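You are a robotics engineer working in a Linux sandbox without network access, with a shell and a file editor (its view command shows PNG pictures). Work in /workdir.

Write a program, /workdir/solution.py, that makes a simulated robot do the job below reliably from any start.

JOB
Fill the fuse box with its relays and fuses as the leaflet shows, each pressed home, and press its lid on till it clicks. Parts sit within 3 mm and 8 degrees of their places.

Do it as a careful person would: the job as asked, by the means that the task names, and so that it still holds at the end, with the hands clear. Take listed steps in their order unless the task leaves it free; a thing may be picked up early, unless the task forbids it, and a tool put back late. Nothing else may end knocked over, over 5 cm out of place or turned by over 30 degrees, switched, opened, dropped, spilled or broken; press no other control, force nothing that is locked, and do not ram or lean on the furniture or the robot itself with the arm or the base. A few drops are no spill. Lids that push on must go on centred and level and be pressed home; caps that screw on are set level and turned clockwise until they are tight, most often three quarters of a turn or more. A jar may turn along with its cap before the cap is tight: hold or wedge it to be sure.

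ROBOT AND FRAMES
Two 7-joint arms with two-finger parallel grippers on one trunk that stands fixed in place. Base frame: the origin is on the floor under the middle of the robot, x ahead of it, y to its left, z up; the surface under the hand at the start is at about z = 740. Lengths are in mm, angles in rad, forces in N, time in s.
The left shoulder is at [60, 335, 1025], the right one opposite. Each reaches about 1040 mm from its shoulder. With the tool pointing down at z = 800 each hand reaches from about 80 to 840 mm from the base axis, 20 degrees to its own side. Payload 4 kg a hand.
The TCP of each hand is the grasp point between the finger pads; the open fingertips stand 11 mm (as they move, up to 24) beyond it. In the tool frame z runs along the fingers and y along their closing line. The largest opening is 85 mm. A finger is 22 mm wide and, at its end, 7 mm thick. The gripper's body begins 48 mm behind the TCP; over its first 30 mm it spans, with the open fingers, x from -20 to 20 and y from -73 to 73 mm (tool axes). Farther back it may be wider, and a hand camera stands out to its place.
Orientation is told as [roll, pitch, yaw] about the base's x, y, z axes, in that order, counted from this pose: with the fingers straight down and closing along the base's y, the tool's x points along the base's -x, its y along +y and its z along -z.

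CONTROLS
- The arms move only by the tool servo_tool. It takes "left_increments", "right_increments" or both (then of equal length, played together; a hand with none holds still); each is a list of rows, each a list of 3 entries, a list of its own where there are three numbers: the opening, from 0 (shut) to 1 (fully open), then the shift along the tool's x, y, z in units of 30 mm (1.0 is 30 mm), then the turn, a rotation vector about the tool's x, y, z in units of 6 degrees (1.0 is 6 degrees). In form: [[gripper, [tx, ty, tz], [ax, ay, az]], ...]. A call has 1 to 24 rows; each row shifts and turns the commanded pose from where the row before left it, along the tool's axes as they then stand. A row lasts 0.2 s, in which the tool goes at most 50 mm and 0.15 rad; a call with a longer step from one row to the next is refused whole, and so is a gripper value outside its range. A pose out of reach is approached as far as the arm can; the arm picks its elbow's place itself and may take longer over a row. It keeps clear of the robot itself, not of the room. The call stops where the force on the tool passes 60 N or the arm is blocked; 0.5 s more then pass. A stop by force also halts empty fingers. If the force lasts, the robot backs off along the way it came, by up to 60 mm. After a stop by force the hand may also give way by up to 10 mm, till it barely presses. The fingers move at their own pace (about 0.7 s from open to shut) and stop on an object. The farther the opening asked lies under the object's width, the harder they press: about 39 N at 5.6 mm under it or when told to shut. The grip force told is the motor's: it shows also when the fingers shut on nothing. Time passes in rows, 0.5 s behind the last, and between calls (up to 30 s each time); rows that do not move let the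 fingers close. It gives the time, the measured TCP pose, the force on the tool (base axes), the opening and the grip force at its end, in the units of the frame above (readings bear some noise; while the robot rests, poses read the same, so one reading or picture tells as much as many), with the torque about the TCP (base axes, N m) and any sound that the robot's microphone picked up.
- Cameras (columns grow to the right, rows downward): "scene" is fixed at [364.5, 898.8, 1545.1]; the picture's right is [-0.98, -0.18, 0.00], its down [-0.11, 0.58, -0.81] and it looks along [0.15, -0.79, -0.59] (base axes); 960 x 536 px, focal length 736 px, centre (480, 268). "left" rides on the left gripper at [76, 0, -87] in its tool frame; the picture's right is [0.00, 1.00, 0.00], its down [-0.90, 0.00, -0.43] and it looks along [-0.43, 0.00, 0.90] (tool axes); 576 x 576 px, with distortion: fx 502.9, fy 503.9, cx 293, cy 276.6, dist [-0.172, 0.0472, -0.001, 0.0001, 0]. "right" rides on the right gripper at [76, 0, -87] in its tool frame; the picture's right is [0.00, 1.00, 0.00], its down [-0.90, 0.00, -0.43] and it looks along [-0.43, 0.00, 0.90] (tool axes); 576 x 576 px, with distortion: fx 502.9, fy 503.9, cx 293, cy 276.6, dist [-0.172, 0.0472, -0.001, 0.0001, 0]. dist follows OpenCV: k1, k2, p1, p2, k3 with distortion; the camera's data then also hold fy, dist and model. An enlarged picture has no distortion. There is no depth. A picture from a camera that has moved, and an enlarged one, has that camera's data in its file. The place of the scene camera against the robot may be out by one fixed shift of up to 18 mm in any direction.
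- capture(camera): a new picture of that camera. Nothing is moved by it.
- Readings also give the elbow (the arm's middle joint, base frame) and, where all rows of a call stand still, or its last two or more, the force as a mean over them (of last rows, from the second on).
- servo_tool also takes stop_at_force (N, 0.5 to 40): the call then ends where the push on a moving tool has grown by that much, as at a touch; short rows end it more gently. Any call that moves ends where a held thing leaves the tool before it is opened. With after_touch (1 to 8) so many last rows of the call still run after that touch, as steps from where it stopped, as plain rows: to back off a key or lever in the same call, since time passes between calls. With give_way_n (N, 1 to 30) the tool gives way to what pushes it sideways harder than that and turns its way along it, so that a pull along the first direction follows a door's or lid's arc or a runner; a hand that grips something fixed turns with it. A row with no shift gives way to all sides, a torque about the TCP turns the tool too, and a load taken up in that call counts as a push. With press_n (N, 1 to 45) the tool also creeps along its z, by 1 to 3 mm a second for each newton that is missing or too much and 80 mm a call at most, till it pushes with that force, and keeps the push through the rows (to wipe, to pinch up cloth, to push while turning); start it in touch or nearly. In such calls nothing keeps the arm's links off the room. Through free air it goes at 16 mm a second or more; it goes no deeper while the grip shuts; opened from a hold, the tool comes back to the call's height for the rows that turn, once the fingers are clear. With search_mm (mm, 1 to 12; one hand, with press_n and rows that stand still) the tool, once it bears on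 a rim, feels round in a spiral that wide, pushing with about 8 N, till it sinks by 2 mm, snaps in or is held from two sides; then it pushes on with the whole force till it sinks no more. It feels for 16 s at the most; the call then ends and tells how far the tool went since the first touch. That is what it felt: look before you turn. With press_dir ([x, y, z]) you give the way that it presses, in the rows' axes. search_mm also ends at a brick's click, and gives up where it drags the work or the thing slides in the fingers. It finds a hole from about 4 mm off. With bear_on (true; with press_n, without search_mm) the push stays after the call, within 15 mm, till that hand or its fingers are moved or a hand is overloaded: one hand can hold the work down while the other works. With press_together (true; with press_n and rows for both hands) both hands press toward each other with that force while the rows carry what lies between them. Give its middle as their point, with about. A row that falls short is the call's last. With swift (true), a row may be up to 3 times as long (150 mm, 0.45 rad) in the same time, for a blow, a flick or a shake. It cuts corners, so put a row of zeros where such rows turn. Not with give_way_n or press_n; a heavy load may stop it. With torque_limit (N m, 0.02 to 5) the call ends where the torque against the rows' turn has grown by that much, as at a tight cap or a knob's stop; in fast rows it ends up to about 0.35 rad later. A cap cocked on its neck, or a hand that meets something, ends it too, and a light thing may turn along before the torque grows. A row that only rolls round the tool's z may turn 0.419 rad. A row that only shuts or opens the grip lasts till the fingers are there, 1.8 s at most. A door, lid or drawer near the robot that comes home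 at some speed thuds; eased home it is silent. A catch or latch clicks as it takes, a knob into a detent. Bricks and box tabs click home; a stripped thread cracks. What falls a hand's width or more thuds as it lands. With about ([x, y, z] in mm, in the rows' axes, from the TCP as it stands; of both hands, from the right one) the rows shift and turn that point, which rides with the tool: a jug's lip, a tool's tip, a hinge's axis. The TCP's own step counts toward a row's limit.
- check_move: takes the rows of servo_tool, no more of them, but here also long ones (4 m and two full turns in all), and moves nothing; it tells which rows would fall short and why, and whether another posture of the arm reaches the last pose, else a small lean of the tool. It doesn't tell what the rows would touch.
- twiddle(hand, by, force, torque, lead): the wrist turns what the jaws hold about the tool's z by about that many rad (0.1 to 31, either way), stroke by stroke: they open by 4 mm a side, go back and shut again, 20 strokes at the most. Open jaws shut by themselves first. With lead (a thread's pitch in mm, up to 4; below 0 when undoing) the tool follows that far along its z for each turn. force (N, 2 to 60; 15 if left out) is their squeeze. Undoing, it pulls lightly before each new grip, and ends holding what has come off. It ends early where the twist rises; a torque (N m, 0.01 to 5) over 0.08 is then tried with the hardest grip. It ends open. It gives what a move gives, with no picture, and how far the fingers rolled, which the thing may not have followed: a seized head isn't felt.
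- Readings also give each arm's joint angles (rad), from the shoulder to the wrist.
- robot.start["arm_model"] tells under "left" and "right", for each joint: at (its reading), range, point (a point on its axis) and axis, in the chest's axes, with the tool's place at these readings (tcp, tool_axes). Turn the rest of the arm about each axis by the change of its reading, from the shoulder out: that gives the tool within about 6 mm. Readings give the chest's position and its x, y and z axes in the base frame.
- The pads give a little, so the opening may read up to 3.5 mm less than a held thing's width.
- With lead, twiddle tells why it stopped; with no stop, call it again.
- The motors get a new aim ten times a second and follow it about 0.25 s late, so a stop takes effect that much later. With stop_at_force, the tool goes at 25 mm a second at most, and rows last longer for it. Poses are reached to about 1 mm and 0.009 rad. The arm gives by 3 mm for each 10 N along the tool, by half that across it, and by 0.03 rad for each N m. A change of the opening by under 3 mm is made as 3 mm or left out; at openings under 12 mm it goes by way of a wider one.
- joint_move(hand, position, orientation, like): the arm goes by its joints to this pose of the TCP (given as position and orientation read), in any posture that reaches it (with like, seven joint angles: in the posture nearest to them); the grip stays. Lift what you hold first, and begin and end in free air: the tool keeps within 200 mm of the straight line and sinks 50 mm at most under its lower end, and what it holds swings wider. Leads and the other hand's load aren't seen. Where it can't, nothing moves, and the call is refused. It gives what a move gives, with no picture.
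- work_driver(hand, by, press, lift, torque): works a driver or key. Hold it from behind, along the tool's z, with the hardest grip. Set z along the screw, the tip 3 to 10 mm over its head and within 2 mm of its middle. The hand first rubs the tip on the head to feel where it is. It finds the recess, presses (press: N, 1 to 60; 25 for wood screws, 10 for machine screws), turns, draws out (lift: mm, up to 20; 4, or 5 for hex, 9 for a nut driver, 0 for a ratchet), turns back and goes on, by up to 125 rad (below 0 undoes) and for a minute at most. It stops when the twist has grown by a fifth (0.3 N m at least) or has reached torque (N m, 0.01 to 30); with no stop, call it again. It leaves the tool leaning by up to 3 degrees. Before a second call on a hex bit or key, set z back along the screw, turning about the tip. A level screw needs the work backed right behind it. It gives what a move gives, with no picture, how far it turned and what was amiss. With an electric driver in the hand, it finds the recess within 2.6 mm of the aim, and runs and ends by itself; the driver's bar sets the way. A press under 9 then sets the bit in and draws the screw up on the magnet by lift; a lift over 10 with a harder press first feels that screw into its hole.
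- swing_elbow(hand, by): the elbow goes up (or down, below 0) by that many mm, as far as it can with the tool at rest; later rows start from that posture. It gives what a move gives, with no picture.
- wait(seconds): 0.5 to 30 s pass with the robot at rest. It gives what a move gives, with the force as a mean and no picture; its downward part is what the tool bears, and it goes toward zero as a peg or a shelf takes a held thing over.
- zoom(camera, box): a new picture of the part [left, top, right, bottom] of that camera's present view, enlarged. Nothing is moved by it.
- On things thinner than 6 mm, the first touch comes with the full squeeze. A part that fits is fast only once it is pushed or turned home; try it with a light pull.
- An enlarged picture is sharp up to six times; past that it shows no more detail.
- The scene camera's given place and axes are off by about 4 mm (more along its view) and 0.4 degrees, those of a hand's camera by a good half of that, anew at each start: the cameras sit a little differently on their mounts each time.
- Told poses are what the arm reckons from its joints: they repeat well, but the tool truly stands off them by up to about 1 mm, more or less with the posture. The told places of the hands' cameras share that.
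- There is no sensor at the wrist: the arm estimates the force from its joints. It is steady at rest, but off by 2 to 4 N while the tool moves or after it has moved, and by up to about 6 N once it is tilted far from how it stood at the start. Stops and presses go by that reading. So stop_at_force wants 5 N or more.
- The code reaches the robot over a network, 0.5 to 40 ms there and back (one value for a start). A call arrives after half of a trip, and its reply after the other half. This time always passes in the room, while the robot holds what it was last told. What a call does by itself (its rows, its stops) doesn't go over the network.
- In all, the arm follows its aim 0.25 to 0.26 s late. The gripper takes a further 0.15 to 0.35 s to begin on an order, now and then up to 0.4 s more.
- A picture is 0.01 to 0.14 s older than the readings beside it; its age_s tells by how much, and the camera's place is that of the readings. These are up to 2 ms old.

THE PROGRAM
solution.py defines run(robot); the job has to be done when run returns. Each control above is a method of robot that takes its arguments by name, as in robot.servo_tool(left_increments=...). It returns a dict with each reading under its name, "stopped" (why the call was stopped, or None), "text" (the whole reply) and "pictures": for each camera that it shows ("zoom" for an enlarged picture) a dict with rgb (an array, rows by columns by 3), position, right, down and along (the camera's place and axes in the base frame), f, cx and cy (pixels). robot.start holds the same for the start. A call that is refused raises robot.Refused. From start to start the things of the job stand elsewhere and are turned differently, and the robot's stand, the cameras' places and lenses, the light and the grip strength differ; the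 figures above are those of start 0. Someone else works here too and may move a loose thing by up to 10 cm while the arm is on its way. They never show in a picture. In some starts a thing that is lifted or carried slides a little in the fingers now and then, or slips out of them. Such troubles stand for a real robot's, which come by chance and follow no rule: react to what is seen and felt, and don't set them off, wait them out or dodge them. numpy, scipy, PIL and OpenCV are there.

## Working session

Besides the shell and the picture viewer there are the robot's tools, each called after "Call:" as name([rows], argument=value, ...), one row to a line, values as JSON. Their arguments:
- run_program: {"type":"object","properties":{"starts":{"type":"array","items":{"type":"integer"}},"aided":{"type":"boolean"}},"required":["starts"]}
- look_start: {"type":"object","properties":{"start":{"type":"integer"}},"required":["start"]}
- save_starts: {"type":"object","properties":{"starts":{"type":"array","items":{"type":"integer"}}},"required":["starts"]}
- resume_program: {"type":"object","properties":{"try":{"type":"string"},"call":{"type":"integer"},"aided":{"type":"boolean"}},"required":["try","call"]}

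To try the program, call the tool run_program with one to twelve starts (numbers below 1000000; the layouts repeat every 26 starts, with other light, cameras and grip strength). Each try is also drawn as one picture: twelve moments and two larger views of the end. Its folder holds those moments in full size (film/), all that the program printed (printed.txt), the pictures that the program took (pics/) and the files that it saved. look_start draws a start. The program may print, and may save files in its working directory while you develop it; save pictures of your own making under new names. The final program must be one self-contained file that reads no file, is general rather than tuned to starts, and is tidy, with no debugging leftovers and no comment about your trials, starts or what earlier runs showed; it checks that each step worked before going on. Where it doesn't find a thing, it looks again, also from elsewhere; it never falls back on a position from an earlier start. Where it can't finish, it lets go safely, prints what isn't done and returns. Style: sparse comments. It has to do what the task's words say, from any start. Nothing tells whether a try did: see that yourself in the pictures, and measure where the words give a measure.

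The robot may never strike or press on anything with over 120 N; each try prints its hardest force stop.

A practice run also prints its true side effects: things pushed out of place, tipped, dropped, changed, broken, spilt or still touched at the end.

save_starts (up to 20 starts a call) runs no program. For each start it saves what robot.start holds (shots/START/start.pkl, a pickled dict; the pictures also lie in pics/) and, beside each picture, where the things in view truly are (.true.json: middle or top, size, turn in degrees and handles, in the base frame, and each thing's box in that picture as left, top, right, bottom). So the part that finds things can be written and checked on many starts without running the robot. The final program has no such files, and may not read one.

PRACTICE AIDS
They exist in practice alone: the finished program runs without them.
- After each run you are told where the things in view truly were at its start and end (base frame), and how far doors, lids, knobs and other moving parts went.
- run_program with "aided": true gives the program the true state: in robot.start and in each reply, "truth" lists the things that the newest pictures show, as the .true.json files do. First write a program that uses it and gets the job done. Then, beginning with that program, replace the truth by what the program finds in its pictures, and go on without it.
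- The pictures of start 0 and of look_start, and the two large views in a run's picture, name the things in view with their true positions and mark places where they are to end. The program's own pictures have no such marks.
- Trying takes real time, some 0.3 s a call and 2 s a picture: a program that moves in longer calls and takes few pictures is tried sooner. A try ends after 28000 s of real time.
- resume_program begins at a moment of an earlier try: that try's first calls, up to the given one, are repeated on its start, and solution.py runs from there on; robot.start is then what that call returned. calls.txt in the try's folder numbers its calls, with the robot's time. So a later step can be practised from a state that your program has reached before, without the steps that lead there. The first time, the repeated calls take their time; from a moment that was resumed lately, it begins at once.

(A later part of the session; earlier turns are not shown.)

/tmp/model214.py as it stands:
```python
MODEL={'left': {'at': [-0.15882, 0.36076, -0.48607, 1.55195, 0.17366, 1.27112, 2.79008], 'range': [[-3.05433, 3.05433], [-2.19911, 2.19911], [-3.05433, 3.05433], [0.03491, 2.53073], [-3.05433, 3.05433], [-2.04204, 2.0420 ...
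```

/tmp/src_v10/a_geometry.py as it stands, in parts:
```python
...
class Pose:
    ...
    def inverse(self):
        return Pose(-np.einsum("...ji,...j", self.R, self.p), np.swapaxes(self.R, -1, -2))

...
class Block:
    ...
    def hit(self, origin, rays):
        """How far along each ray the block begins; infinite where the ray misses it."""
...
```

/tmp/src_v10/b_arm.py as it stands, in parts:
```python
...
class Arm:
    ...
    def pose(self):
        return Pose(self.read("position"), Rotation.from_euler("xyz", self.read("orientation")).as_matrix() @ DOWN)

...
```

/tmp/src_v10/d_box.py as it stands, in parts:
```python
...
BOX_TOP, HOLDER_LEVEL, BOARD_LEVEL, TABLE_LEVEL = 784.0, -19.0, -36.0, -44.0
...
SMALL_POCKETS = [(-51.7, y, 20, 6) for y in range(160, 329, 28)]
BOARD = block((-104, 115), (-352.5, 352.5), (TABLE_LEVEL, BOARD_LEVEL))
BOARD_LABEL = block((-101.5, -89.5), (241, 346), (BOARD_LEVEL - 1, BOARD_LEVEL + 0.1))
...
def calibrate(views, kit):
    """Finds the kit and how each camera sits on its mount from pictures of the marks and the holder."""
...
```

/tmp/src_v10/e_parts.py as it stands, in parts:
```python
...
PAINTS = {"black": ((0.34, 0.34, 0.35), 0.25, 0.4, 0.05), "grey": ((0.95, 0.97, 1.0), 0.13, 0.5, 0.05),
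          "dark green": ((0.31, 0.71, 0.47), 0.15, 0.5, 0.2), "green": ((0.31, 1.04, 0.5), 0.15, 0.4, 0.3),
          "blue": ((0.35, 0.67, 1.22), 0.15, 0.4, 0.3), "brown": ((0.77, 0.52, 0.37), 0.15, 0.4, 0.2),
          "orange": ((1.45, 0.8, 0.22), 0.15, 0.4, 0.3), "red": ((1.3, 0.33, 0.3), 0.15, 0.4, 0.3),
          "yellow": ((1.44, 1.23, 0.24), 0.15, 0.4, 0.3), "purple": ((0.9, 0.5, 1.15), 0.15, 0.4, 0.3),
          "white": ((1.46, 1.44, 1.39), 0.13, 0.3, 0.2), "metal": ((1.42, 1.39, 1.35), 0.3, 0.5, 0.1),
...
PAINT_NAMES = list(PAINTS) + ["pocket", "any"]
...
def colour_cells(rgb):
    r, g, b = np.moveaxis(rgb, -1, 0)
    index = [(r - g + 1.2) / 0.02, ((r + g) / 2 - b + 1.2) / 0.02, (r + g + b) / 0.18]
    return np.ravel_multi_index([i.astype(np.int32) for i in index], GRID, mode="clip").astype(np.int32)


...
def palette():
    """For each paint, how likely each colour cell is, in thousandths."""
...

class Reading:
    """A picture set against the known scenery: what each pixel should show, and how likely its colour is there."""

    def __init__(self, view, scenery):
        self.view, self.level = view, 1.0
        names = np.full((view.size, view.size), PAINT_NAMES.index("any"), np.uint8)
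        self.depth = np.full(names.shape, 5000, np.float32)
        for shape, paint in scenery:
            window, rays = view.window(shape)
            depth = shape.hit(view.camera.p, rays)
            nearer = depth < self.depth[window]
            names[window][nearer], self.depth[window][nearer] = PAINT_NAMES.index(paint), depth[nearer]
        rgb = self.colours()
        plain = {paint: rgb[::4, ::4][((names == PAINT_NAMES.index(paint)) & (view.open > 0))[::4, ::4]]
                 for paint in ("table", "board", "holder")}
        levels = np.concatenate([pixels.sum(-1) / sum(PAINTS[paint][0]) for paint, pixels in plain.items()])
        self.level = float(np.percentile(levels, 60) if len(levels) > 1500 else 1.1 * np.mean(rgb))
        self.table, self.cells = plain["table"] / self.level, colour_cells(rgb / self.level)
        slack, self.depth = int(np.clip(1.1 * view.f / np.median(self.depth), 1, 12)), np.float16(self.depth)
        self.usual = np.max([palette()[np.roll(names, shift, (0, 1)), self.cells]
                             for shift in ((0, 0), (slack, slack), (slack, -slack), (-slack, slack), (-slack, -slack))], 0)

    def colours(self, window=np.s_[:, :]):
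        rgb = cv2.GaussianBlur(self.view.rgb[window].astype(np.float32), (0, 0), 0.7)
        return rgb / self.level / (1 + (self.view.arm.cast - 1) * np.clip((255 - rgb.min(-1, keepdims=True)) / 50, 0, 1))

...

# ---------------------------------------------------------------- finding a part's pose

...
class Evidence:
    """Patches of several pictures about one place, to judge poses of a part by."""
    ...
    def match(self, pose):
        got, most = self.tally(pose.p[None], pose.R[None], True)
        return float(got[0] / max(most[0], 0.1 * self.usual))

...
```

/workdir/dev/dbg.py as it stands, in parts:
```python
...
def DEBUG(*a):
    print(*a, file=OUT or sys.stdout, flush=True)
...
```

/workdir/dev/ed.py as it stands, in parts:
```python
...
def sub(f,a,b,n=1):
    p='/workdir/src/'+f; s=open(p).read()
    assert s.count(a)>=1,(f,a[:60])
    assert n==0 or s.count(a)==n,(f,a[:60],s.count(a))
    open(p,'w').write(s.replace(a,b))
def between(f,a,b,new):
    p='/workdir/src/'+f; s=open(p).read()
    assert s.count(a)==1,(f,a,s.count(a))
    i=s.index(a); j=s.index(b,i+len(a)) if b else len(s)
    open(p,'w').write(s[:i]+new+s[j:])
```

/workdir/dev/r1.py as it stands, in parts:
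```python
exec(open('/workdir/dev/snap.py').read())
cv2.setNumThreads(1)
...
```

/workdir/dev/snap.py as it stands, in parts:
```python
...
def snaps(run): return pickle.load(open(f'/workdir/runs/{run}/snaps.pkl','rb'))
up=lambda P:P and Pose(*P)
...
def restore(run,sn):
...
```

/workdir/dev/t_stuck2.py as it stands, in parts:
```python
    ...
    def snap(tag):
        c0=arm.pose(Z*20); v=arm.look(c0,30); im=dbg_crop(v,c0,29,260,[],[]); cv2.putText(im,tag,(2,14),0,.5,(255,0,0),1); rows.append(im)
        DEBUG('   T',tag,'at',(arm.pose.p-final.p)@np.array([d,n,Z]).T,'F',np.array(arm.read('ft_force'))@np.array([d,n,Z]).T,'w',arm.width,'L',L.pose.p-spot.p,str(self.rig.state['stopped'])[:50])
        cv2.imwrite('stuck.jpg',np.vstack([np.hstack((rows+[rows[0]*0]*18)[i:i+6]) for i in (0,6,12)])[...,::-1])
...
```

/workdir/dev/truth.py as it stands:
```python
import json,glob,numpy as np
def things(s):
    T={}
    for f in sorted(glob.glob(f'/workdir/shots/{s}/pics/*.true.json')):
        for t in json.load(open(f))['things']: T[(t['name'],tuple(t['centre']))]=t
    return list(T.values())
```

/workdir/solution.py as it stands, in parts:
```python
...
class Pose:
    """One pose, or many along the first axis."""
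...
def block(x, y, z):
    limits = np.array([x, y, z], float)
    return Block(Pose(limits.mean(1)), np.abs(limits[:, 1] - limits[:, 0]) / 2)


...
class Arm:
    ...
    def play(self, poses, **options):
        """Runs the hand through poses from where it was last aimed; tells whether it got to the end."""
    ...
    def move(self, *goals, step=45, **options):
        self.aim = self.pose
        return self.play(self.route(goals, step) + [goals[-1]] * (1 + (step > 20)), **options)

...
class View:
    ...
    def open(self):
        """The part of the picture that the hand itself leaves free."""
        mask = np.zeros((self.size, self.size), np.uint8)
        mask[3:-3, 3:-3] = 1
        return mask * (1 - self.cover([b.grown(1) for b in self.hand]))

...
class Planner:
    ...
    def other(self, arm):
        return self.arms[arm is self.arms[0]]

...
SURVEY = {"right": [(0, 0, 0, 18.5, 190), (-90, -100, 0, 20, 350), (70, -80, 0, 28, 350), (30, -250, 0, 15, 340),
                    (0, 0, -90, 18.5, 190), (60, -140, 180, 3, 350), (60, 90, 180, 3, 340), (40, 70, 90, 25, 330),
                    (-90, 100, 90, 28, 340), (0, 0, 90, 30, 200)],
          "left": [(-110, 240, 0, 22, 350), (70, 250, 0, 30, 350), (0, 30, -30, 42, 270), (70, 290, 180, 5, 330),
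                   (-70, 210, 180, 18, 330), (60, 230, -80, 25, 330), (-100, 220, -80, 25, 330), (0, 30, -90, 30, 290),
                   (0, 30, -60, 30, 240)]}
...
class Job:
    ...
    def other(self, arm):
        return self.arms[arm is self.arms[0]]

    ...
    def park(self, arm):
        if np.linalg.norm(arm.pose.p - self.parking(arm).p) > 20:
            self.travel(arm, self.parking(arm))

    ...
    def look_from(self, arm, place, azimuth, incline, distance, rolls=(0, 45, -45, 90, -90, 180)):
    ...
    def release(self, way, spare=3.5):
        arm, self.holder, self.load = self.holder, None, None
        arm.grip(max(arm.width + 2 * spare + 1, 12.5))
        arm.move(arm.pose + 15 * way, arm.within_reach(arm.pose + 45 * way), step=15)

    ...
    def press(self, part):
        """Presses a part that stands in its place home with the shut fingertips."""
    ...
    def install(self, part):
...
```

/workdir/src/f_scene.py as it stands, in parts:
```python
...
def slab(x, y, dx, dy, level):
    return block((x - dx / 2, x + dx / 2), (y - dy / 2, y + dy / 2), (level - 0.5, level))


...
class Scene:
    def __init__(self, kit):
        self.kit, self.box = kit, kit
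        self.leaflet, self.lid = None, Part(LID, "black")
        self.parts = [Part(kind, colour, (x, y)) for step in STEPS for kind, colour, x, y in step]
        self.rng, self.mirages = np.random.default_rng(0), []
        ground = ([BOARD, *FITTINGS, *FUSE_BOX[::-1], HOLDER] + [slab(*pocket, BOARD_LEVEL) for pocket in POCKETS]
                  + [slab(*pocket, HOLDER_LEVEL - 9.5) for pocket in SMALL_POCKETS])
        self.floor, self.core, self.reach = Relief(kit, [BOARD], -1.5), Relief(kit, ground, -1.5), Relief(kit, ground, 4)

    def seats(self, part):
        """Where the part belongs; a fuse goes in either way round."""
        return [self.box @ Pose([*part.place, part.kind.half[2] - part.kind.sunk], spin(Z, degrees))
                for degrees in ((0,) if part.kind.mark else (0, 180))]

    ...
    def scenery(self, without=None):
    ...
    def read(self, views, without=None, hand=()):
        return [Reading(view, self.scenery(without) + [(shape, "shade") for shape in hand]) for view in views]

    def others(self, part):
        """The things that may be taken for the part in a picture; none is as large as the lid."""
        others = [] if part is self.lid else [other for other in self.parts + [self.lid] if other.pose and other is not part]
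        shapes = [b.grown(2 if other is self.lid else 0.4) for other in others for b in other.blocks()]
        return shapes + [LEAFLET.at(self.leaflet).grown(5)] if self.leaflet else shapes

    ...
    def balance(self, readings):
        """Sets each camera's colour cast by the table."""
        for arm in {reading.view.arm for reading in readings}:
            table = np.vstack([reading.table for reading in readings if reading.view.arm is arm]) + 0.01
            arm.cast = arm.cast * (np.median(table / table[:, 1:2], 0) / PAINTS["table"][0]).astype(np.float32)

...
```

```bash
cd /workdir; cp -r src /tmp/src_v11; python - <<'E'
exec(open('/workdir/dev/ed.py').read())
sub('src/d_box.py','''BOARD = block(''','''FUSE_SOCKETS = [(-38.8, y, 20, 6, -9.5) for y in range(-75, 76, 25)] + [(0.2, y, 10, 30, -17.5) for y in (-40, 0, 40)]
BOARD = block(''')
sub('src/f_scene.py','''                  + [slab(*pocket, HOLDER_LEVEL - 9.5) for pocket in SMALL_POCKETS])''','''                  + [slab(*pocket, HOLDER_LEVEL - 9.5) for pocket in SMALL_POCKETS] + [slab(*socket) for socket in FUSE_SOCKETS])''')
E
cat dev/ed.py | head -20
cat > /tmp/h1.py <<'E'

def _run(robot):
    robot.start.setdefault('arm_model', MODEL)
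    job = Job(robot)
    job.scene = scene = Scene(Pose([649.6, -140.0, 784]))
    for p in scene.parts[:9] + [scene.parts[12]]:
        p.pose, p.seated = scene.seats(p)[0], True
    scene.lid.pose = scene.kit @ Pose([0, -240, -15.5])
    arm, part = job.rig.right, scene.parts[13]
    part.match = 0.7
    arm.opening = 0
    arm.play([arm.pose])
    job.holder = arm
    job.release(Z, 2.5)
    part.pose = scene.seats(part)[0]
    arm.move(arm.pose + Z * 60)
    kit = scene.kit
    views = []
    for a in job.arms[::-1]:
        job.park(job.other(a))
        for k, (x, y, *way) in enumerate(SURVEY[a.name][:5]):
            views += job.look_from(a, kit([x, y, -14]), *way)
    scene.kit = scene.box = scene.floor.kit = scene.core.kit = scene.reach.kit = calibrate(views, kit)
    scene.balance(scene.read(views[::3]))
    for p in scene.parts[:9] + [scene.parts[12]]:
        p.pose = scene.seats(p)[0]
    part.pose = scene.seats(part)[0]
    DEBUG(scene.kit.p)
    try: job.press(part)
    except Trouble as t: print(t)
    globals()['TIME_LIMIT'] = 2000
    job.install(part)
    print(part.seated)
E
cat src/*.py /tmp/model214.py dev/dbg.py dev/main.py /tmp/h1.py > solution.py
```

```text
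import re
def sub(f,a,b,n=1):
    p='/workdir/src/'+f; s=open(p).read()
    assert s.count(a)>=1,(f,a[:60])
    assert n==0 or s.count(a)==n,(f,a[:60],s.count(a))
    open(p,'w').write(s.replace(a,b))
def between(f,a,b,new):
    p='/workdir/src/'+f; s=open(p).read()
    assert s.count(a)==1,(f,a,s.count(a))
    i=s.index(a); j=s.index(b,i+len(a)) if b else len(s)
    open(p,'w').write(s[:i]+new+s[j:])
Traceback (most recent call last):
  File "<stdin>", line 2, in <module>
  File "<string>", line 3, in sub
FileNotFoundError: [Errno 2] No such file or directory: '/workdir/src/src/d_box.py'
```

Call:
resume_program(try="051_start214", call=728)

```text
start 214: the program ran to its end; ended at 1544 s after 33 calls; force stops 0; side effects: none; picture: runs/055_start214/film.png
truly, at the start (base frame, mm): black cube relay middle [798.0, 80.0, 754.0], turned -148.0 degrees; green cube relay middle [792.0, 137.0, 754.0], turned -152.0 degrees; black cube relay middle [794.0, -86.0, 754.0], turned 37.0 degrees; grey cube relay middle [713.0, 128.0, 772.0], turned -90.0 degrees; blue slim relay middle [759.0, -164.0, 756.0], turned -4.0 degrees; brown slim relay middle [795.0, -27.0, 748.0], turned 39.0 degrees; large orange fuse middle [621.0, 222.0, 747.0], turned -179.0 degrees; large red fuse middle [689.0, 234.0, 744.0], turned -126.0 degrees; large green fuse middle [399.0, 123.0, 744.0], turned -11.0 degrees; small red fuse middle [535.0, 30.0, 753.0], turned 112.0 degrees; small blue fuse middle [526.0, 80.0, 743.0], turned -133.0 degrees; small yellow fuse middle [548.0, 50.0, 751.0], turned 24.0 degrees; small white fuse middle [504.0, 92.0, 743.0], turned 126.0 degrees; small red fuse middle [560.0, 130.0, 751.0], turned 143.0 degrees; small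 purple fuse middle [567.0, 222.0, 746.0], turned 60.0 degrees; small blue fuse middle [535.0, -32.0, 743.0], turned -82.0 degrees
truly, at the end (base frame, mm): black cube relay middle [693.0, -162.0, 791.0], turned -90.0 degrees; green cube relay middle [693.0, -118.0, 792.0], turned -91.0 degrees; black cube relay middle [693.0, -74.0, 791.0], turned -90.0 degrees; grey cube relay middle [693.0, -206.0, 791.0], turned -90.0 degrees; blue slim relay middle [650.0, -64.0, 791.0], turned -90.0 degrees; brown slim relay middle [650.0, -216.0, 791.0], turned -90.0 degrees; large orange fuse middle [650.0, -99.0, 784.0], turned -90.0 degrees; large red fuse middle [650.0, -139.0, 784.0], turned 90.0 degrees; large green fuse middle [650.0, -180.0, 784.0], turned -90.0 degrees; small red fuse middle [610.0, -165.0, 784.0], turned 90.0 degrees; small blue fuse middle [526.0, 80.0, 743.0], turned -133.0 degrees; small yellow fuse middle [548.0, 51.0, 751.0], turned 24.0 degrees; small white fuse middle [611.0, -140.0, 784.0], turned 90.0 degrees; small red fuse middle [561.0, 130.0, 751.0], turned 143.0 degrees; small purple fuse middle [567.0, 223.0, 746.0], turned 60.0 degrees; small blue fuse middle [535.0, -32.0, 743.0], turned -82.0 degrees
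CRASH
```

```bash
cd /workdir; tail -20 runs/055_start214/debug.txt; sed -n 70,130p src/d_box.py
```

```text
Traceback (most recent call last):
  File "solution.py", line 2167, in run
    try: _run(robot)
         ~~~~^^^^^^^
  File "solution.py", line 2194, in _run
    scene.kit = scene.box = scene.floor.kit = scene.core.kit = scene.reach.kit = calibrate(views, kit)
                                                                                 ~~~~~~~~~^^^^^^^^^^^^
  File "solution.py", line 620, in calibrate
    raise Trouble("the marks on the fuse box are not clear enough")
<run_path>.Trouble: the marks on the fuse box are not clear enough

END 1543.9 cpu 1.747525069 rss 123
    pixels, way, contrast = view.edges(pose(points), along @ pose.R.T, reach, bright @ pose.R.T)
    clear = contrast > 0.4 * np.median(contrast) + 0.2
    return points[clear], view.planes(pixels[clear], way[clear]) @ view.camera.R


def fit_edges(views, edges, guess, spread, reaches, screens=()):
    """The pose near the guess that puts the edges where the pictures show them, and the share that agrees."""
    pose = guess
    for reach in reaches:
        sightings = [sight(view, pose, edges, reach, screens) for view in views]
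        points = np.vstack([s[0] for s in sightings])
        planes = np.vstack([s[1] @ view.camera.R.T for s, view in zip(sightings, views)])
        eyes = np.repeat([view.camera.p for view in views], [len(s[0]) for s in sightings], 0)
        for _ in range(3):
            world = pose(points)
            misses = np.sum(planes * (world - eyes), -1)
            weights = 4 / (1 + (misses / (0.3 * reach)) ** 2)
            pose = pose.nudged(solve(np.c_[planes, np.cross(world - pose.p, planes)], misses, weights,
                                     gap_between(pose, guess), spread))
    return pose, np.sum(np.abs(misses) < 0.5 * reach) / edges.shape[1]


def calibrate(views, kit):
    """Finds the kit and how each camera sits on its mount from pictures of the marks and the holder."""
    edges = np.hstack([MARK_EDGES, HOLDER_EDGES])
    seen = {}
    for view in views:
        if view.shows(kit(MARK_EDGES[0])).mean() > 0.5 and angle(view.camera.p - kit.p, Z) < 52:
            guess = match_box(view, kit, 14, (-0.7, 0, 0.7), range(-8, 9, 2))[1]
            pose, share = fit_edges([view], MARK_EDGES, guess, np.r_[3, 3, 3, [0.02] * 3], (1.6, 1.2, 0.8))
            if share > 0.4:
                seen[view] = sight(view, pose, MARK_EDGES, 0.6)
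    arms = sorted({view.arm for view in views}, key=lambda arm: arm.name)
    if any(sum(view.arm is arm for view in seen) < 2 for arm in arms):
        raise Trouble("the marks on the fuse box are not clear enough")
    level = Pose(kit.p, frame(Z, kit.R[:, 0]))
    spread = np.r_[50, 50, 0.25, 2e-4, 2e-4, 1, [1.4, 1.4, 3.5, 0.003, 0.003, 0.003] * len(arms)]
    for reach in (9, 9, 3, 2, 1.5, 1, 1):
        rows, misses, weights = [], [], []
        for view in views:
            points, planes = seen.get(view, (np.zeros((0, 3)),) * 2)
            if reach < 9:
                more = sight(view, kit, edges if reach < 2 else HOLDER_EDGES, reach, [b.at(kit) for b in FUSE_BOX])
                points, planes = more if reach < 2 else (np.vstack([points, more[0]]), np.vstack([planes, more[1]]))
            world, planes, first = kit(points), planes @ view.camera.R.T, 6 + 6 * arms.index(view.arm)
            row = np.zeros((len(points), len(spread)))
            row[:, :6] = np.c_[planes, np.cross(world - kit.p, planes)]
            row[:, first:first + 6] = -np.c_[planes @ view.camera.R, np.cross(world - view.camera.p, planes) @ view.camera.R]
            rows.append(row)
            misses.append(np.sum(planes * (world - view.camera.p), -1))
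            weights.append(60 / (100 + len(points)) / (1 + (misses[-1] / (0.6 * reach)) ** 2))
        mounts = [arm.mount_error for arm in arms]
        step = solve(np.vstack(rows), np.concatenate(misses), np.concatenate(weights),
                     np.concatenate([gap_between(kit, level)] + mounts), spread)
        kit = kit.nudged(step[:6])
        for k, arm in enumerate(arms):
            arm.mount_error = arm.mount_error + step[6 + 6 * k:12 + 6 * k]
        for view in views:
            view.place()
    DEBUG("calibration", kit.p, turn_of(kit.R) * 1e3, [(a.name[0], a.mount_error * [1, 1, 1, 1e3, 1e3, 1e3]) for a in arms], np.array([np.median(abs(m)) for m in misses if len(m)]))
    return kit
```

```bash
cd /workdir; python - <<'E'
exec(open('/workdir/dev/ed.py').read())
sub('d_box.py','''BOARD = block(''','''FUSE_SOCKETS = [(-38.8, y, 20, 6, -9.5) for y in range(-75, 76, 25)] + [(0.2, y, 10, 30, -17.5) for y in (-40, 0, 40)]
BOARD = block(''')
sub('f_scene.py','''                  + [slab(*pocket, HOLDER_LEVEL - 9.5) for pocket in SMALL_POCKETS])''','''                  + [slab(*pocket, HOLDER_LEVEL - 9.5) for pocket in SMALL_POCKETS] + [slab(*socket) for socket in FUSE_SOCKETS])''')
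E
sed -i 's/SURVEY\[a.name\]\[:5\]):/SURVEY[a.name]):/; s/views += job.look_from(a, kit(\[x, y, -14\]), \*way)/views += job.look_from(a, kit([x, y, -14]), *way, **({"rolls": (90, -90, -135)} if a is job.rig.left and k == 8 else {}))/' /tmp/h1.py
cat src/*.py /tmp/model214.py dev/dbg.py dev/main.py /tmp/h1.py > solution.py; grep -c FUSE_SOCKETS solution.py
```

```text
2
```

Call:
resume_program(try="051_start214", call=728)

```text
start 214: the program ran to its end; ended at 1944 s after 227 calls; force stops 0; side effects: none; picture: runs/056_start214/film.png
truly, at the start (base frame, mm): black cube relay middle [798.0, 80.0, 754.0], turned -148.0 degrees; green cube relay middle [792.0, 137.0, 754.0], turned -152.0 degrees; black cube relay middle [794.0, -86.0, 754.0], turned 37.0 degrees; grey cube relay middle [713.0, 128.0, 772.0], turned -90.0 degrees; blue slim relay middle [759.0, -164.0, 756.0], turned -4.0 degrees; brown slim relay middle [795.0, -27.0, 748.0], turned 39.0 degrees; large orange fuse middle [621.0, 222.0, 747.0], turned -179.0 degrees; large red fuse middle [689.0, 234.0, 744.0], turned -126.0 degrees; large green fuse middle [399.0, 123.0, 744.0], turned -11.0 degrees; small red fuse middle [535.0, 30.0, 753.0], turned 112.0 degrees; small blue fuse middle [526.0, 80.0, 743.0], turned -133.0 degrees; small yellow fuse middle [548.0, 50.0, 751.0], turned 24.0 degrees; small white fuse middle [504.0, 92.0, 743.0], turned 126.0 degrees; small red fuse middle [560.0, 130.0, 751.0], turned 143.0 degrees; small purple fuse middle [567.0, 222.0, 746.0], turned 60.0 degrees; small blue fuse middle [535.0, -32.0, 743.0], turned -82.0 degrees
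truly, at the end (base frame, mm): black cube relay middle [693.0, -162.0, 791.0], turned -90.0 degrees; green cube relay middle [693.0, -118.0, 792.0], turned -91.0 degrees; black cube relay middle [693.0, -74.0, 791.0], turned -90.0 degrees; grey cube relay middle [693.0, -206.0, 791.0], turned -90.0 degrees; blue slim relay middle [650.0, -64.0, 791.0], turned -90.0 degrees; brown slim relay middle [650.0, -216.0, 791.0], turned -90.0 degrees; large orange fuse middle [650.0, -99.0, 784.0], turned -90.0 degrees; large red fuse middle [650.0, -139.0, 784.0], turned 90.0 degrees; large green fuse middle [650.0, -179.0, 784.0], turned -90.0 degrees; small red fuse middle [629.0, -162.0, 787.0], turned -60.0 degrees; small blue fuse middle [526.0, 80.0, 743.0], turned -133.0 degrees; small yellow fuse middle [548.0, 51.0, 751.0], turned 24.0 degrees; small white fuse middle [611.0, -140.0, 784.0], turned 90.0 degrees; small red fuse middle [561.0, 130.0, 751.0], turned 143.0 degrees; small purple fuse middle [567.0, 223.0, 746.0], turned 60.0 degrees; small blue fuse middle [535.0, -32.0, 743.0], turned -82.0 degrees
the red small fuse does not click
False
```

```bash
cd /workdir; d=$(ls -d runs/* | tail -1); echo $d; cut -c1-220 $d/debug.txt | head -70
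```

```text
runs/056_start214
calibration [ 649.75 -140.08  784.09] [-0.03  0.01  1.02] [('l', array([-1.17,  2.33,  5.7 , -2.32,  1.74,  2.86])), ('r', array([ 0.74, -0.27,  1.01,  1.83, -2.91, -0.29]))] [0.21 0.54 0.32 0.34 0.31 0.42 0.33 0.4  0.44
[ 649.75 -140.08  784.09]
   press from -0.0 right False False
   pressed 0.5 [0.4, -2.5, 8.5] [4.72 1.02] False
      free 0.48 flat 0.28 [0.02 0.  ] askew 17.0 dz 3.5
   #0 study shift [-2.34  0.23 -0.44] turn [ -2.64 -16.54  -0.29] flip 180 match 0.48 lead 0.066
    candidates [([608.0, -165.0, 790.0], 0.37), (None, 0.0), (None, 0.0), (None, 0.0), ([596.0, -164.0, 791.0], -0.01)]
      free 0.42 flat 0.28 [0.03 0.  ] askew 15.0 dz 2.7
   #1 restudy shift [-2.34  0.23 -0.44] turn [ -2.64 -16.54  -0.29] flip 180 match 0.48 lead 0.066
  TROUBLE the red small fuse is no longer where it was 1602.4 
    candidates [([607.0, -165.0, 785.0], 0.52), ([652.0, -144.0, 796.0], 0.19), ([652.0, -130.0, 792.0], 0.06), ([588.0, -163.0, 790.0], 0.02), ([588.0, -67.0, 790.0], 0.02)]
      free 0.68 flat 0.66 [0. 0.] askew 0.0 dz -0.3
   #2 study shift [ 0.41 -0.26 -1.23] turn [-0.01  0.2  -1.38] flip 0 match 0.66 lead 0.024
      free 0.57 flat 0.56 [0. 0.] askew 1.0 dz 0.3
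   #3 study shift [-0.59  0.06 -0.06] turn [0.   0.   0.67] flip 180 match 0.56 lead 0.046
  pick right 3.1  w 5.1 bite 4.8 spare 5.5 tilt 0.0
   grasp off [-0.4  -0.92  0.17] [-0.37  0.38  0.15] [-0.37  0.48  0.15] F [-0.4, -1.2, 1.2] [0.4, 0.0, 1.3] width 5.3 of 5.1 asked 0 grip 37.6 False
  TROUBLE the red small fuse has slipped out of the fingers 1651.2 
    candidates [([626.0, -161.0, 787.0], 0.57), ([652.0, -144.0, 796.0], 0.15), ([652.0, -134.0, 796.0], 0.14), ([588.0, -163.0, 790.0], 0.03), ([588.0, -67.0, 790.0], 0.02)]
      free 0.45 flat 0.41 [0.01 0.  ] askew 2.0 dz 0.1
   #4 study shift [-0.32 -0.02 -1.14] turn [ 0.25  0.35 -0.67] flip 0 match 0.41 lead 0.041
    candidates [([651.0, -144.0, 787.0], 0.52), ([626.0, -161.0, 786.0], 0.48), ([654.0, -176.0, 795.0], 0.1), ([613.0, -141.0, 793.0], 0.05), (None, 0.0)]
      free 0.45 flat 0.42 [0. 0.] askew 2.0 dz -0.2
   #5 restudy shift [-0.48 -0.   -0.81] turn [ 0.25  0.35 -0.37] flip 180 match 0.42 lead 0.044
      free 0.34 flat 0.25 [0.01 0.  ] askew 1.0 dz -0.7
   #6 study shift [-0.2  -0.51 -0.13] turn [0.   0.   0.05] flip 179 match 0.25 lead 0.100
    candidates [([625.0, -161.0, 786.0], 0.4), ([654.0, -146.0, 798.0], 0.28), ([649.0, -174.0, 796.0], 0.21), (None, 0.0), (None, 0.0)]
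      free 0.32 flat 0.27 [0.01 0.  ] askew 3.0 dz -0.3
   #7 restudy shift [-0.29 -0.67  0.04] turn [ 0.   -0.    1.44] flip 180 match 0.27 lead 0.050
  TROUBLE the red small fuse is no longer where it was 1691.3 
    candidates [([626.0, -161.0, 788.0], 0.59), ([651.0, -144.0, 796.0], 0.16), ([651.0, -130.0, 792.0], 0.1), ([589.0, -163.0, 789.0], 0.04), ([589.0, -67.0, 790.0], 0.04)]
      free 0.48 flat 0.42 [0. 0.] askew 1.0 dz -0.6
   #8 study shift [ 0.04 -0.44 -1.23] turn [ 0.45  0.13 -0.33] flip 180 match 0.42 lead 0.047
    candidates [([626.0, -162.0, 786.0], 0.5), ([651.0, -146.0, 787.0], 0.42), ([654.0, -176.0, 795.0], 0.08), (None, 0.0), (None, 0.0)]
      free 0.48 flat 0.42 [0. 0.] askew 1.0 dz -0.7
   #9 restudy shift [ 0.04 -0.44 -1.23] turn [ 0.45  0.13 -0.33] flip 180 match 0.42 lead 0.047
      free 0.33 flat 0.29 [0. 0.] askew 0.0 dz -0.8
   #10 study shift [-0.79 -0.07  0.27] turn [ 0.   -0.    1.06] flip 0 match 0.29 lead 0.100
    candidates [([625.0, -161.0, 786.0], 0.39), ([646.0, -145.0, 795.0], 0.28), ([650.0, -174.0, 798.0], 0.21), ([596.0, -191.0, 743.0], -0.34), ([595.0, -189.0, 745.0], -0.34)]
      free 0.33 flat 0.29 [0. 0.] askew 0.0 dz -1.0
   #11 restudy shift [-0.82 -0.08  0.36] turn [-0.    0.    1.11] flip 179 match 0.29 lead 0.074
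  TROUBLE the red small fuse is no longer where it was 1741.8 
    candidates [([626.0, -161.0, 787.0], 0.59), ([651.0, -130.0, 792.0], 0.1), ([588.0, -163.0, 789.0], 0.03), ([589.0, -67.0, 790.0], 0.02), ([652.0, -147.0, 792.0], -0.06)]
      free 0.42 flat 0.42 [0. 0.] askew 2.0 dz -0.2
   #12 study shift [-0.49 -0.17 -0.8 ] turn [0.13 0.05 0.01] flip 0 match 0.42 lead 0.035
    candidates [([626.0, -162.0, 786.0], 0.49), ([650.0, -144.0, 787.0], 0.49), ([612.0, -141.0, 793.0], 0.17), ([654.0, -176.0, 795.0], 0.1), (None, 0.0)]
      free 0.43 flat 0.42 [0. 0.] askew 0.0 dz -0.9
   #13 restudy shift [-0.49 -0.17 -0.8 ] turn [0.13 0.05 0.01] flip 0 match 0.42 lead 0.035
      free 0.33 flat 0.27 [0. 0.] askew 1.0 dz -0.8
   #14 study shift [-0.12 -0.38  0.19] turn [0.   0.   1.25] flip 0 match 0.27 lead 0.096
    candidates [([625.0, -162.0, 786.0], 0.42), ([655.0, -146.0, 797.0], 0.24), ([649.0, -174.0, 796.0], 0.21), (None, 0.0), (None, 0.0)]
      free 0.32 flat 0.27 [0.01 0.  ] askew 2.0 dz -0.6
   #15 restudy shift [-0.15 -0.4   0.02] turn [ 0.   -0.    1.23] flip 0 match 0.27 lead 0.056
  TROUBLE the red small fuse is no longer where it was 1791.8 
    candidates [([626.0, -161.0, 788.0], 0.59), ([652.0, -136.0, 795.0], 0.08), ([651.0, -130.0, 792.0], 0.08), ([588.0, -163.0, 789.0], 0.02), ([590.0, -66.0, 789.0], 0.01)]
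      free 0.47 flat 0.43 [0. 0.] askew 0.0 dz -0.6
   #16 study shift [-0.14  0.02 -0.97] turn [ 0.44  0.17 -1.25] flip 0 match 0.43 lead 0.048
    candidates [([626.0, -161.0, 786.0], 0.51), ([651.0, -144.0, 787.0], 0.5), ([656.0, -179.0, 796.0], 0.06), (None, 0.0), (None, 0.0)]
      free 0.48 flat 0.44 [0. 0.] askew 1.0 dz -0.6
   #17 restudy shift [-0.13  0.02 -1.08] turn [ 0.44  0.17 -1.1 ] flip 0 match 0.44 lead 0.051
      free 0.33 flat 0.29 [0. 0.] askew 0.0 dz -0.5
   #18 study shift [-0.52 -0.44 -0.22] turn [-0.    0.    1.43] flip 0 match 0.29 lead 0.100
    candidates [([625.0, -161.0, 786.0], 0.4), ([653.0, -145.0, 795.0], 0.24), ([649.0, -174.0, 798.0], 0.19), ([596.0, -191.0, 745.0], -0.34), ([598.0, -193.0, 744.0], -0.34)]
      free 0.32 flat 0.29 [0. 0.] askew 0.0 dz -0.7
   #19 restudy shift [-0.52 -0.44 -0.22] turn [-0.    0.    1.43] flip 0 match 0.29 lead 0.100
  TROUBLE the red small fuse is no longer where it was 1842.3 
    candidates [([626.0, -161.0, 787.0], 0.58), ([652.0, -145.0, 796.0], 0.14), ([651.0, -130.0, 792.0], 0.07), ([588.0, -163.0, 789.0], 0.03), ([589.0, -67.0, 790.0], 0.03)]
      free 0.44 flat 0.42 [0. 0.] askew 0.0 dz -0.9
   #20 study shift [-0.81  0.24 -0.42] turn [ 0.38  0.19 -1.05] flip 179 match 0.42 lead 0.048
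    candidates [([650.0, -144.0, 787.0], 0.52), ([626.0, -161.0, 786.0], 0.49), ([654.0, -177.0, 795.0], 0.1), (None, 0.0), (None, 0.0)]
```

View /workdir/runs/056_start214/crops0.jpg

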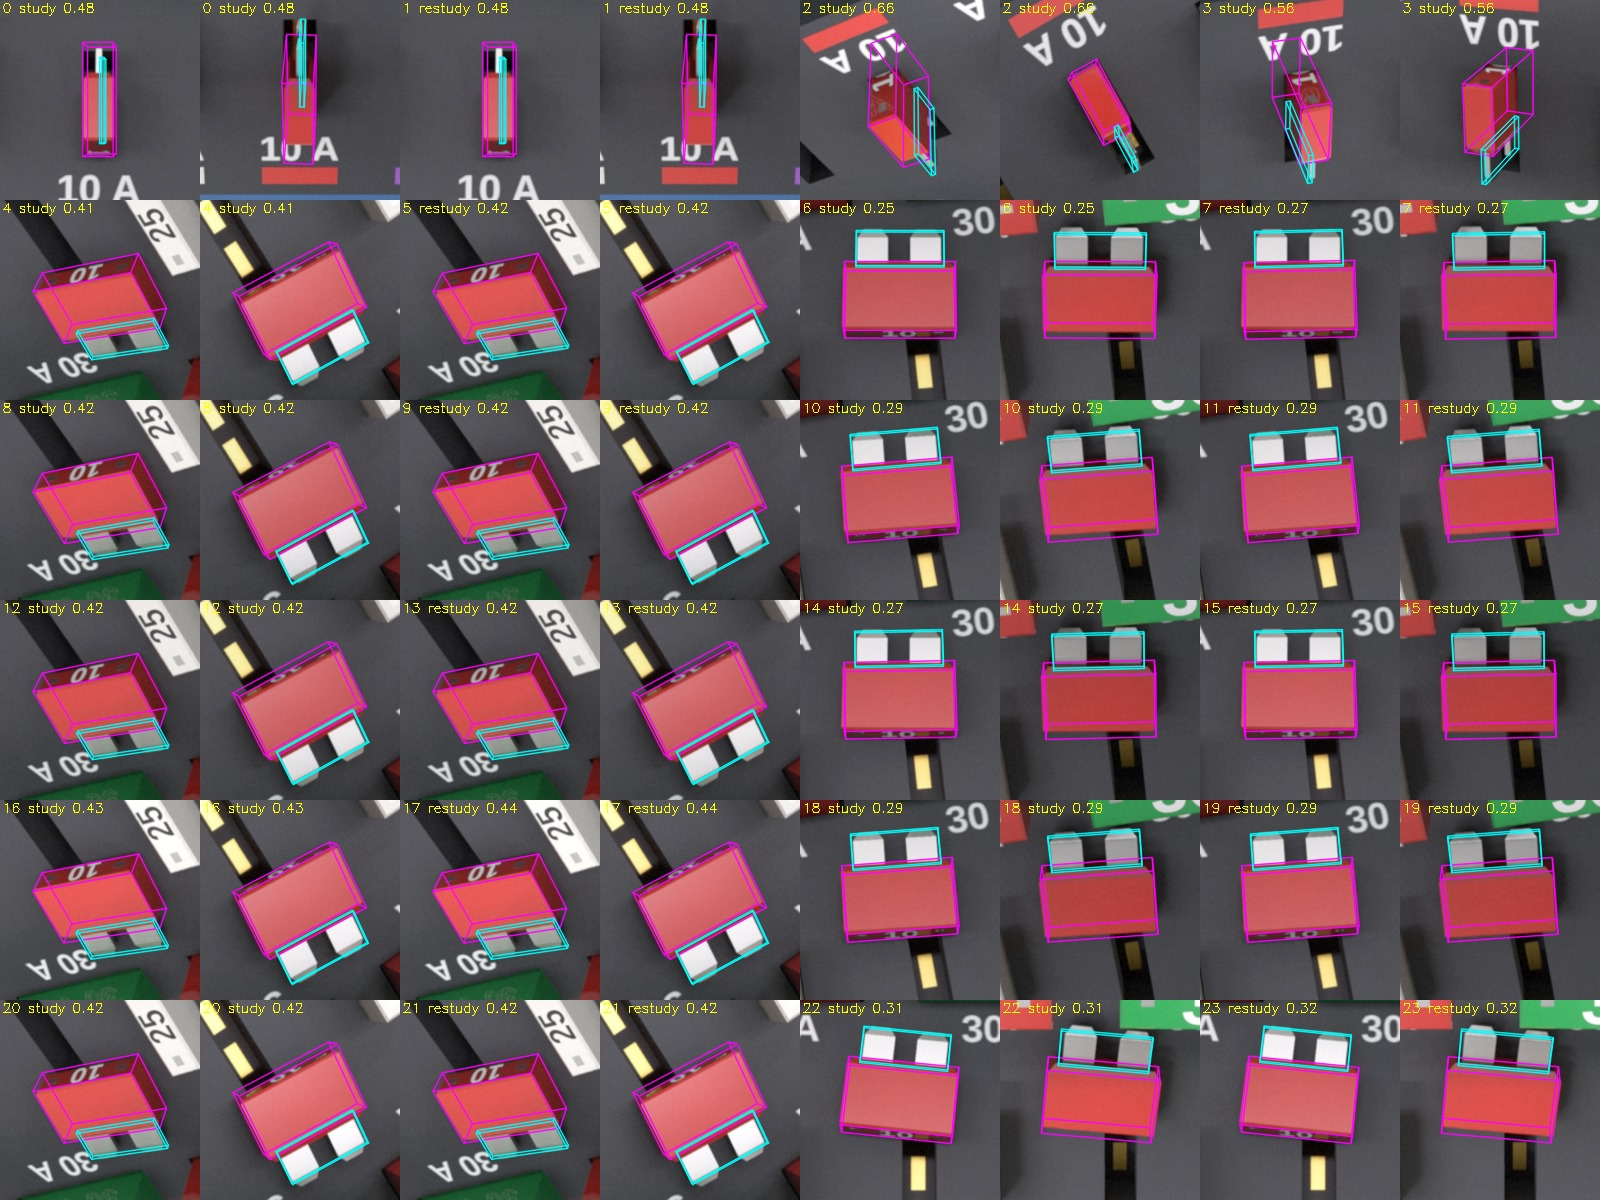

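```bash
cd /workdir; ls dev; grep -l snaps dev/*.py; cat dev/snap.py 2>/dev/null | head -50
```

```text
all.sh
ba0.py
base0.py
base1.py
brief.sh
c1.py
cal.py
dbg.py
e1.py
e10.py
e2.py
e3.py
e4.py
e5.py
e6.py
e7.py
e8.py
e9.py
ed.py
fin.py
g1.py
g2.py
ins.sh
j1.py
k1.py
lib.py
lidmk.sh
m1.py
m2.py
main.py
mk.sh
obs0.pkl
own1.py
p1.py
q1.py
q2.py
q3.py
r1.py
r2.py
rv.py
s1.py
sheet.py
snap.py
sol0.pkl
stub.py
t_lid.py
t_res.py
t_stuck.py
t_stuck2.py
t_sunk.py
t_survey.py
truth.py
unused.py
dev/dbg.py
dev/g1.py
dev/g2.py
dev/own1.py
dev/r1.py
dev/r2.py
dev/rv.py
dev/snap.py
dev/t_res.py
exec(open('/workdir/dev/lib.py').read())
def snaps(run): return pickle.load(open(f'/workdir/runs/{run}/snaps.pkl','rb'))
up=lambda P:P and Pose(*P)
_SC={}
def restore(run,sn):
    files=sorted(glob.glob(f'/workdir/runs/{run}/pics/*_zoom.png'),key=lambda f:int(f.split('/')[-1].split('_')[0]))
    arms={n:FakeArm(n) for n in('left','right')}
    for n,(m,c) in sn['arms'].items(): arms[n].mount_error,arms[n].cast=m,c
    vs=[mkview(dict(m,rgb=cv2.imread(files[m['n']])[...,::-1].copy(),tag=''),arms) for m in sn['views']]
    if run not in _SC: _SC.clear(); _SC[run]=Scene(up(sn['kit']))
    sc=_SC[run]; sc.box=up(sn['box']); sc.leaflet=up(sn['leaflet'])
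    for p,P in zip(sc.parts+[sc.lid],sn['poses']): p.pose=up(P)
    part=(sc.parts+[sc.lid])[sn['part']]; part.lead=sn['lead']
    return sc,part,vs
```

```bash
cd /workdir; cat dev/lib.py | head -30; cat > /tmp/lv.py <<'E'
exec(open('/workdir/dev/snap.py').read())
import sys
def stats(view, scenery):
    r = Reading(view, scenery)
    names = np.full((view.size, view.size), PAINT_NAMES.index("any"), np.uint8); D = np.full(names.shape, 5000, np.float32)
    for shape, paint in scenery:
        window, rays = view.window(shape); depth = shape.hit(view.camera.p, rays); nearer = depth < D[window]
        names[window][nearer], D[window][nearer] = PAINT_NAMES.index(paint), depth[nearer]
    lv = r.level; r.level = 1.0; rgb = r.colours()
    m = lambda paint: rgb[::4, ::4][((names == PAINT_NAMES.index(paint)) & (view.open > 0))[::4, ::4]]
    n = sum(len(m(p)) for p in ('table','board','holder')); b = m('black')
    return lv, n, len(b), (np.percentile(b.sum(-1), [30,50,60]) / 1.03).round() if len(b) else None, round(rgb.mean())
run='056_start214'
S=snaps(run)
for k in (0,2,3,4,6,10,22):
    sn=S[k]; sc,part,vs=restore(run,sn)
    print(k,[stats(v,sc.scenery(part)) for v in vs])
    rd=sc.read(vs,part); pose=up(sn['pose'])
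    out=[]
    for L in (60,80,100,120,140,160,180,210):
        R_=[]
        for v in vs:
            r=Reading(v,sc.scenery(part))
            # emulate level
            r.level=1.0; rgb=r.colours(); r.level=L; r.cells=colour_cells(rgb/L); r.usual=palette()[PAINT_NAMES.index('black'), r.cells]; R_.append(r)
        out.append(round(Evidence(R_,part,pose.p,52/part.kind.radius**.8,sc.others(part)).match(pose),2))
    print('   ',out)
E
python /tmp/lv.py
```

```text
import glob,sys,pickle,json
import numpy as np
np.set_printoptions(precision=2,suppress=True,linewidth=200)
for f in sorted(glob.glob('/workdir/src/*.py')): exec(compile(open(f).read(),f,'exec'))
sys.path.insert(0,'/workdir/dev')
from truth import things
class Rb: start=pickle.load(open('/workdir/shots/0/start.pkl','rb'))
exec(open('/workdir/dev/dbg.py').read())
def undist(p):
    K=np.array([[p['f'],0,p['cx']-.5],[0,p['fy'],p['cy']-.5],[0,0,1]]); K2=K.copy(); K2[1,1]=p['f']
    q=dict(p); q['rgb']=cv2.undistort(p['rgb'],K,np.array(p['dist']),None,K2); return q
class FakeArm(Arm):
    def __init__(s,name): s.name=name; s.side=1 if name=='left' else -1; s.shoulder=np.array([60.,335*s.side,1025]); s.mount_error=np.zeros(6); s.cast=np.ones(3,np.float32); s.missed=[]
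    pose=None; width=85
def mkview(l,arms):
    a=arms[l['arm']]; a.pose=Pose(*l['tool']); a.width=l['width']
    v=View(dict(rgb=l['rgb'],f=l['f'],cx=l['centre'][0]+.5,cy=l['centre'][1]+.5),a); v.tag=l['tag']
    return v
def load(d):
    arms={n:FakeArm(n) for n in('left','right')}
    return [mkview(l,arms) for l in pickle.load(open(f'/workdir/runs/{d}/log.pkl','rb'))],arms
def sheet(ims,out,cols,size=None):
    ims=[cv2.resize(i,(size,size),interpolation=cv2.INTER_AREA) if size else i for i in ims]
    while len(ims)%cols: ims.append(ims[0]*0)
    cv2.imwrite('/workdir/view/'+out,np.vstack([np.hstack(ims[i:i+cols]) for i in range(0,len(ims),cols)])[...,::-1])
0 [(80.28543090820312, 0, 20449, array([168., 180., 184.]), 73), (182.34649658203125, 3861, 16588, array([156., 167., 173.]), 77)]
    [0.44, 0.46, 0.55, 0.61, 0.6, 0.59, 0.57, 0.55]
2 [(79.75498962402344, 0, 20449, array([155., 184., 190.]), 73), (145.05963134765625, 1550, 18899, array([152., 163., 170.]), 69)]
    [0.47, 0.53, 0.57, 0.66, 0.69, 0.71, 0.7, 0.7]
3 [(73.88417053222656, 0, 20449, array([144., 177., 182.]), 67), (77.79299926757812, 0, 20449, array([154., 174., 180.]), 71)]
    [0.49, 0.56, 0.65, 0.72, 0.73, 0.72, 0.72, 0.7]
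4 [(76.4021987915039, 0, 20449, array([137., 167., 176.]), 69), (80.57925415039062, 0, 20449, array([149., 185., 195.]), 73)]
    [0.4, 0.41, 0.51, 0.7, 0.71, 0.7, 0.69, 0.69]
6 [(80.08797454833984, 0, 20449, array([148., 169., 178.]), 73), (79.42041015625, 31, 20418, array([146., 175., 186.]), 72)]
    [0.19, 0.25, 0.52, 0.55, 0.54, 0.54, 0.53, 0.52]
10 [(80.49390411376953, 0, 20449, array([150., 171., 181.]), 73), (77.81751251220703, 68, 20381, array([151., 174., 185.]), 71)]
    [0.24, 0.29, 0.56, 0.6, 0.59, 0.58, 0.57, 0.56]
22 [(89.06167602539062, 0, 20449, array([165., 187., 196.]), 81), (90.61405944824219, 0, 20449, array([164., 203., 215.]), 82)]
    [0.24, 0.28, 0.41, 0.6, 0.61, 0.6, 0.59, 0.57]
```

```bash
cd /workdir; python - <<'E'
exec(open('/workdir/dev/ed.py').read())
between('e_parts.py','''        plain = {paint: rgb[::4''','''        self.table, self.cells =''','''        plain = {paint: rgb[::4, ::4][((names == PAINT_NAMES.index(paint)) & (view.open > 0))[::4, ::4]]
                 for paint in ("black", "table", "board", "holder")}
        dark, *light = (pixels.sum(-1) / sum(PAINTS[paint][0]) for paint, pixels in plain.items())
        levels = next((levels for levels in (np.concatenate(light), dark) if len(levels) > 1500), [1.1 * np.mean(rgb)])
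        self.level = float(np.percentile(levels, 60))
''')
E
cat > /tmp/lv2.py <<'E'
exec(open('/workdir/dev/snap.py').read())
import sys, re
new_init = Reading.__init__
old_src = open('/tmp/src_v11/e_parts.py').read()
ns = dict(globals()); exec(old_src[old_src.index('class Reading'):old_src.index('# ---------------------------------------------------------------- finding')], ns); Old = ns['Reading']
for run in sys.argv[1:]:
    for k, sn in enumerate(snaps(run)):
        if sn['tag'] not in ('study','held'): continue
        P = up(sn['pose']); loc = up(sn['kit']).inverse()(P.p)
        if not (abs(loc[0]) < 110 and -380 < loc[1] < 135) or sn['part'] == 16: continue
        sc, part, vs = restore(run, sn)
        a = [Old(v, sc.scenery(part)) for v in vs]; b = sc.read(vs, part)
        if max(abs(x.level - y.level) for x, y in zip(a, b)) < 1: continue
        m = [round(Evidence(r, part, P.p, 52 / part.kind.radius ** .8, sc.others(part)).match(P), 2) for r in (a, b)]
        print(run, k, sn['tag'], part, loc.round(), [round(r.level) for r in a], [round(r.level) for r in b], m, flush=True)
E
nproc; ls -d runs/04[2-5]_start* runs/050_start* | sed 's,runs/,,' | xargs -n 6 -P 4 timeout 250 python /tmp/lv2.py 2>&1 | tail -60
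```

```text
2
042_start96 46 study blue small fuse [-37.  50.   6.] [81, 173] [190, 173] [0.65, 0.67]
042_start96 48 study blue small fuse [-38.  50.   6.] [76, 77] [202, 185] [0.33, 0.31]
042_start96 50 study blue small fuse [-38.  50.   6.] [76, 82] [188, 194] [0.54, 0.5]
042_start96 52 study blue small fuse [-38.  50.   6.] [75, 82] [198, 200] [0.27, 0.27]
043_start124 31 study white small fuse [-39.   1.   6.] [90, 92] [225, 216] [0.65, 0.58]
042_start96 54 study blue small fuse [-39.  50.   6.] [79, 81] [197, 193] [0.53, 0.5]
043_start124 32 study white small fuse [-39.   1.   6.] [98, 87] [242, 219] [0.48, 0.35]
042_start96 56 study blue small fuse [-38.  50.   5.] [78, 72] [195, 181] [0.31, 0.31]
042_start96 58 study blue small fuse [-39.  50.   6.] [76, 82] [189, 196] [0.54, 0.5]
045_start134 54 study red small fuse [-57.  80.   3.] [98, 204] [270, 204] [0.59, 0.73]
042_start96 60 study blue small fuse [-38.  50.   6.] [76, 79] [202, 191] [0.24, 0.23]
042_start96 67 study yellow small fuse [-39.  25.   6.] [78, 76] [194, 178] [0.77, 0.9]
045_start141 34 study purple small fuse [-40.  92.   6.] [99, 179] [265, 179] [0.61, 0.7]
042_start96 68 study yellow small fuse [-38.  25.   5.] [71, 158] [161, 158] [0.74, 0.81]
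042_start96 69 study yellow small fuse [-39.  25.   6.] [87, 82] [203, 191] [0.76, 0.92]
042_start96 70 study yellow small fuse [-38.  25.   6.] [83, 196] [194, 196] [0.89, 1.01]
042_start96 85 study blue small fuse [-35.  50.   6.] [71, 81] [169, 188] [0.47, 0.45]
045_start144 26 study blue small fuse [-39.  50.   5.] [92, 215] [228, 215] [0.61, 0.71]
042_start96 87 study blue small fuse [-37.  49.   6.] [89, 193] [201, 193] [0.48, 0.51]
042_start96 89 study blue small fuse [-37.  49.   6.] [73, 82] [186, 191] [0.21, 0.18]
045_start146 35 study blue small fuse [-39.  39.   3.] [84, 86] [201, 198] [0.39, 0.72]
042_start96 91 study blue small fuse [-37.  49.   6.] [76, 81] [181, 203] [0.33, 0.26]
045_start146 37 study blue small fuse [-38.  39.   3.] [79, 88] [200, 188] [0.44, 0.7]
050_start155 51 study blue small fuse [-37. -87.   3.] [150, 93] [150, 275] [0.53, 0.65]
050_start148 30 study orange large fuse [ 1. 41. 10.] [81, 77] [192, 173] [0.65, 0.81]
```

```bash
cd /workdir; python - <<'E'
exec(open('/workdir/dev/ed.py').read())
sub('e_parts.py','''(np.concatenate(light), dark) if''','''(np.concatenate(light), 0.85 * dark) if''')
E
cat runs/042_start96/printed.txt; grep -n "does not click" -B8 runs/042_start96/debug.txt | cut -c1-200 | head -24; python -c "
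import cv2; im=cv2.imread('/workdir/runs/042_start96/crops2.jpg'); cv2.imwrite('/tmp/m.png', im[:600])"
```

```text
OVER TIME ['blue small fuse', 'black lid']
240-   grasp off [-0.17  0.3   1.04] [ 0.27  0.49 -0.82] [ 1.33 -0.35 -0.71] F [0.9, 0.8, 1.8] [0.8, 0.3, 1.4] width 5.1 of 5.1 asked 0 grip 35.3 False
241-  costs [6.  1.1 3.7] doubt 0
242-   box [ 0.75 -0.07  0.57] [-0.21  1.98  1.84] 0.5
243-   over [  0.08   0.36 -13.5 ] [-1.79  6.57  3.13] tilt 0.0 bite 4.1 grip 36.1
244-   touch 3.5 of 9.4 [0.0, -0.1, 6.7] False
245-   push 2.7 [ 0.18  0.76 -0.  ] [0.5, -1.3, 5.1] False
246-   press from 2.7 right True False
247-   pressed 2.3 [0.2, -0.4, 3.0] [ 1.84 -0.14] False
248:  TROUBLE the blue small fuse does not click 1532.4 
--
256-   grasp off [ 0.44 -0.7  -0.22] [-0.08  0.55  0.04] [-0.07  0.64  0.14] F [1.6, 0.1, -0.4] [1.2, 0.0, -0.5] width 5.1 of 5.1 asked 0 grip 35.2 False
257-  costs [6.  1.5 3.7] doubt 0
258-   box [ 0.96 -0.15  0.09] [ 0.72  1.35 -0.84] 0.45
259-   over [ -5.91  -0.26 -12.21] [-4.3   5.93  2.06] tilt 26.0 bite 5.5 grip 34.6
260-   touch 0.1 of 9.4 [-0.6, -1.8, 0.3] False
261-   push -1.6 [ 0.48 -0.17 -0.23] [1.2, -2.3, 2.0] False
262-   press from 5.7 right True False
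263-   pressed 5.5 [0.1, 0.3, 4.0] [0.86 1.99] False
264:  TROUBLE the blue small fuse does not click 1640.5 
```

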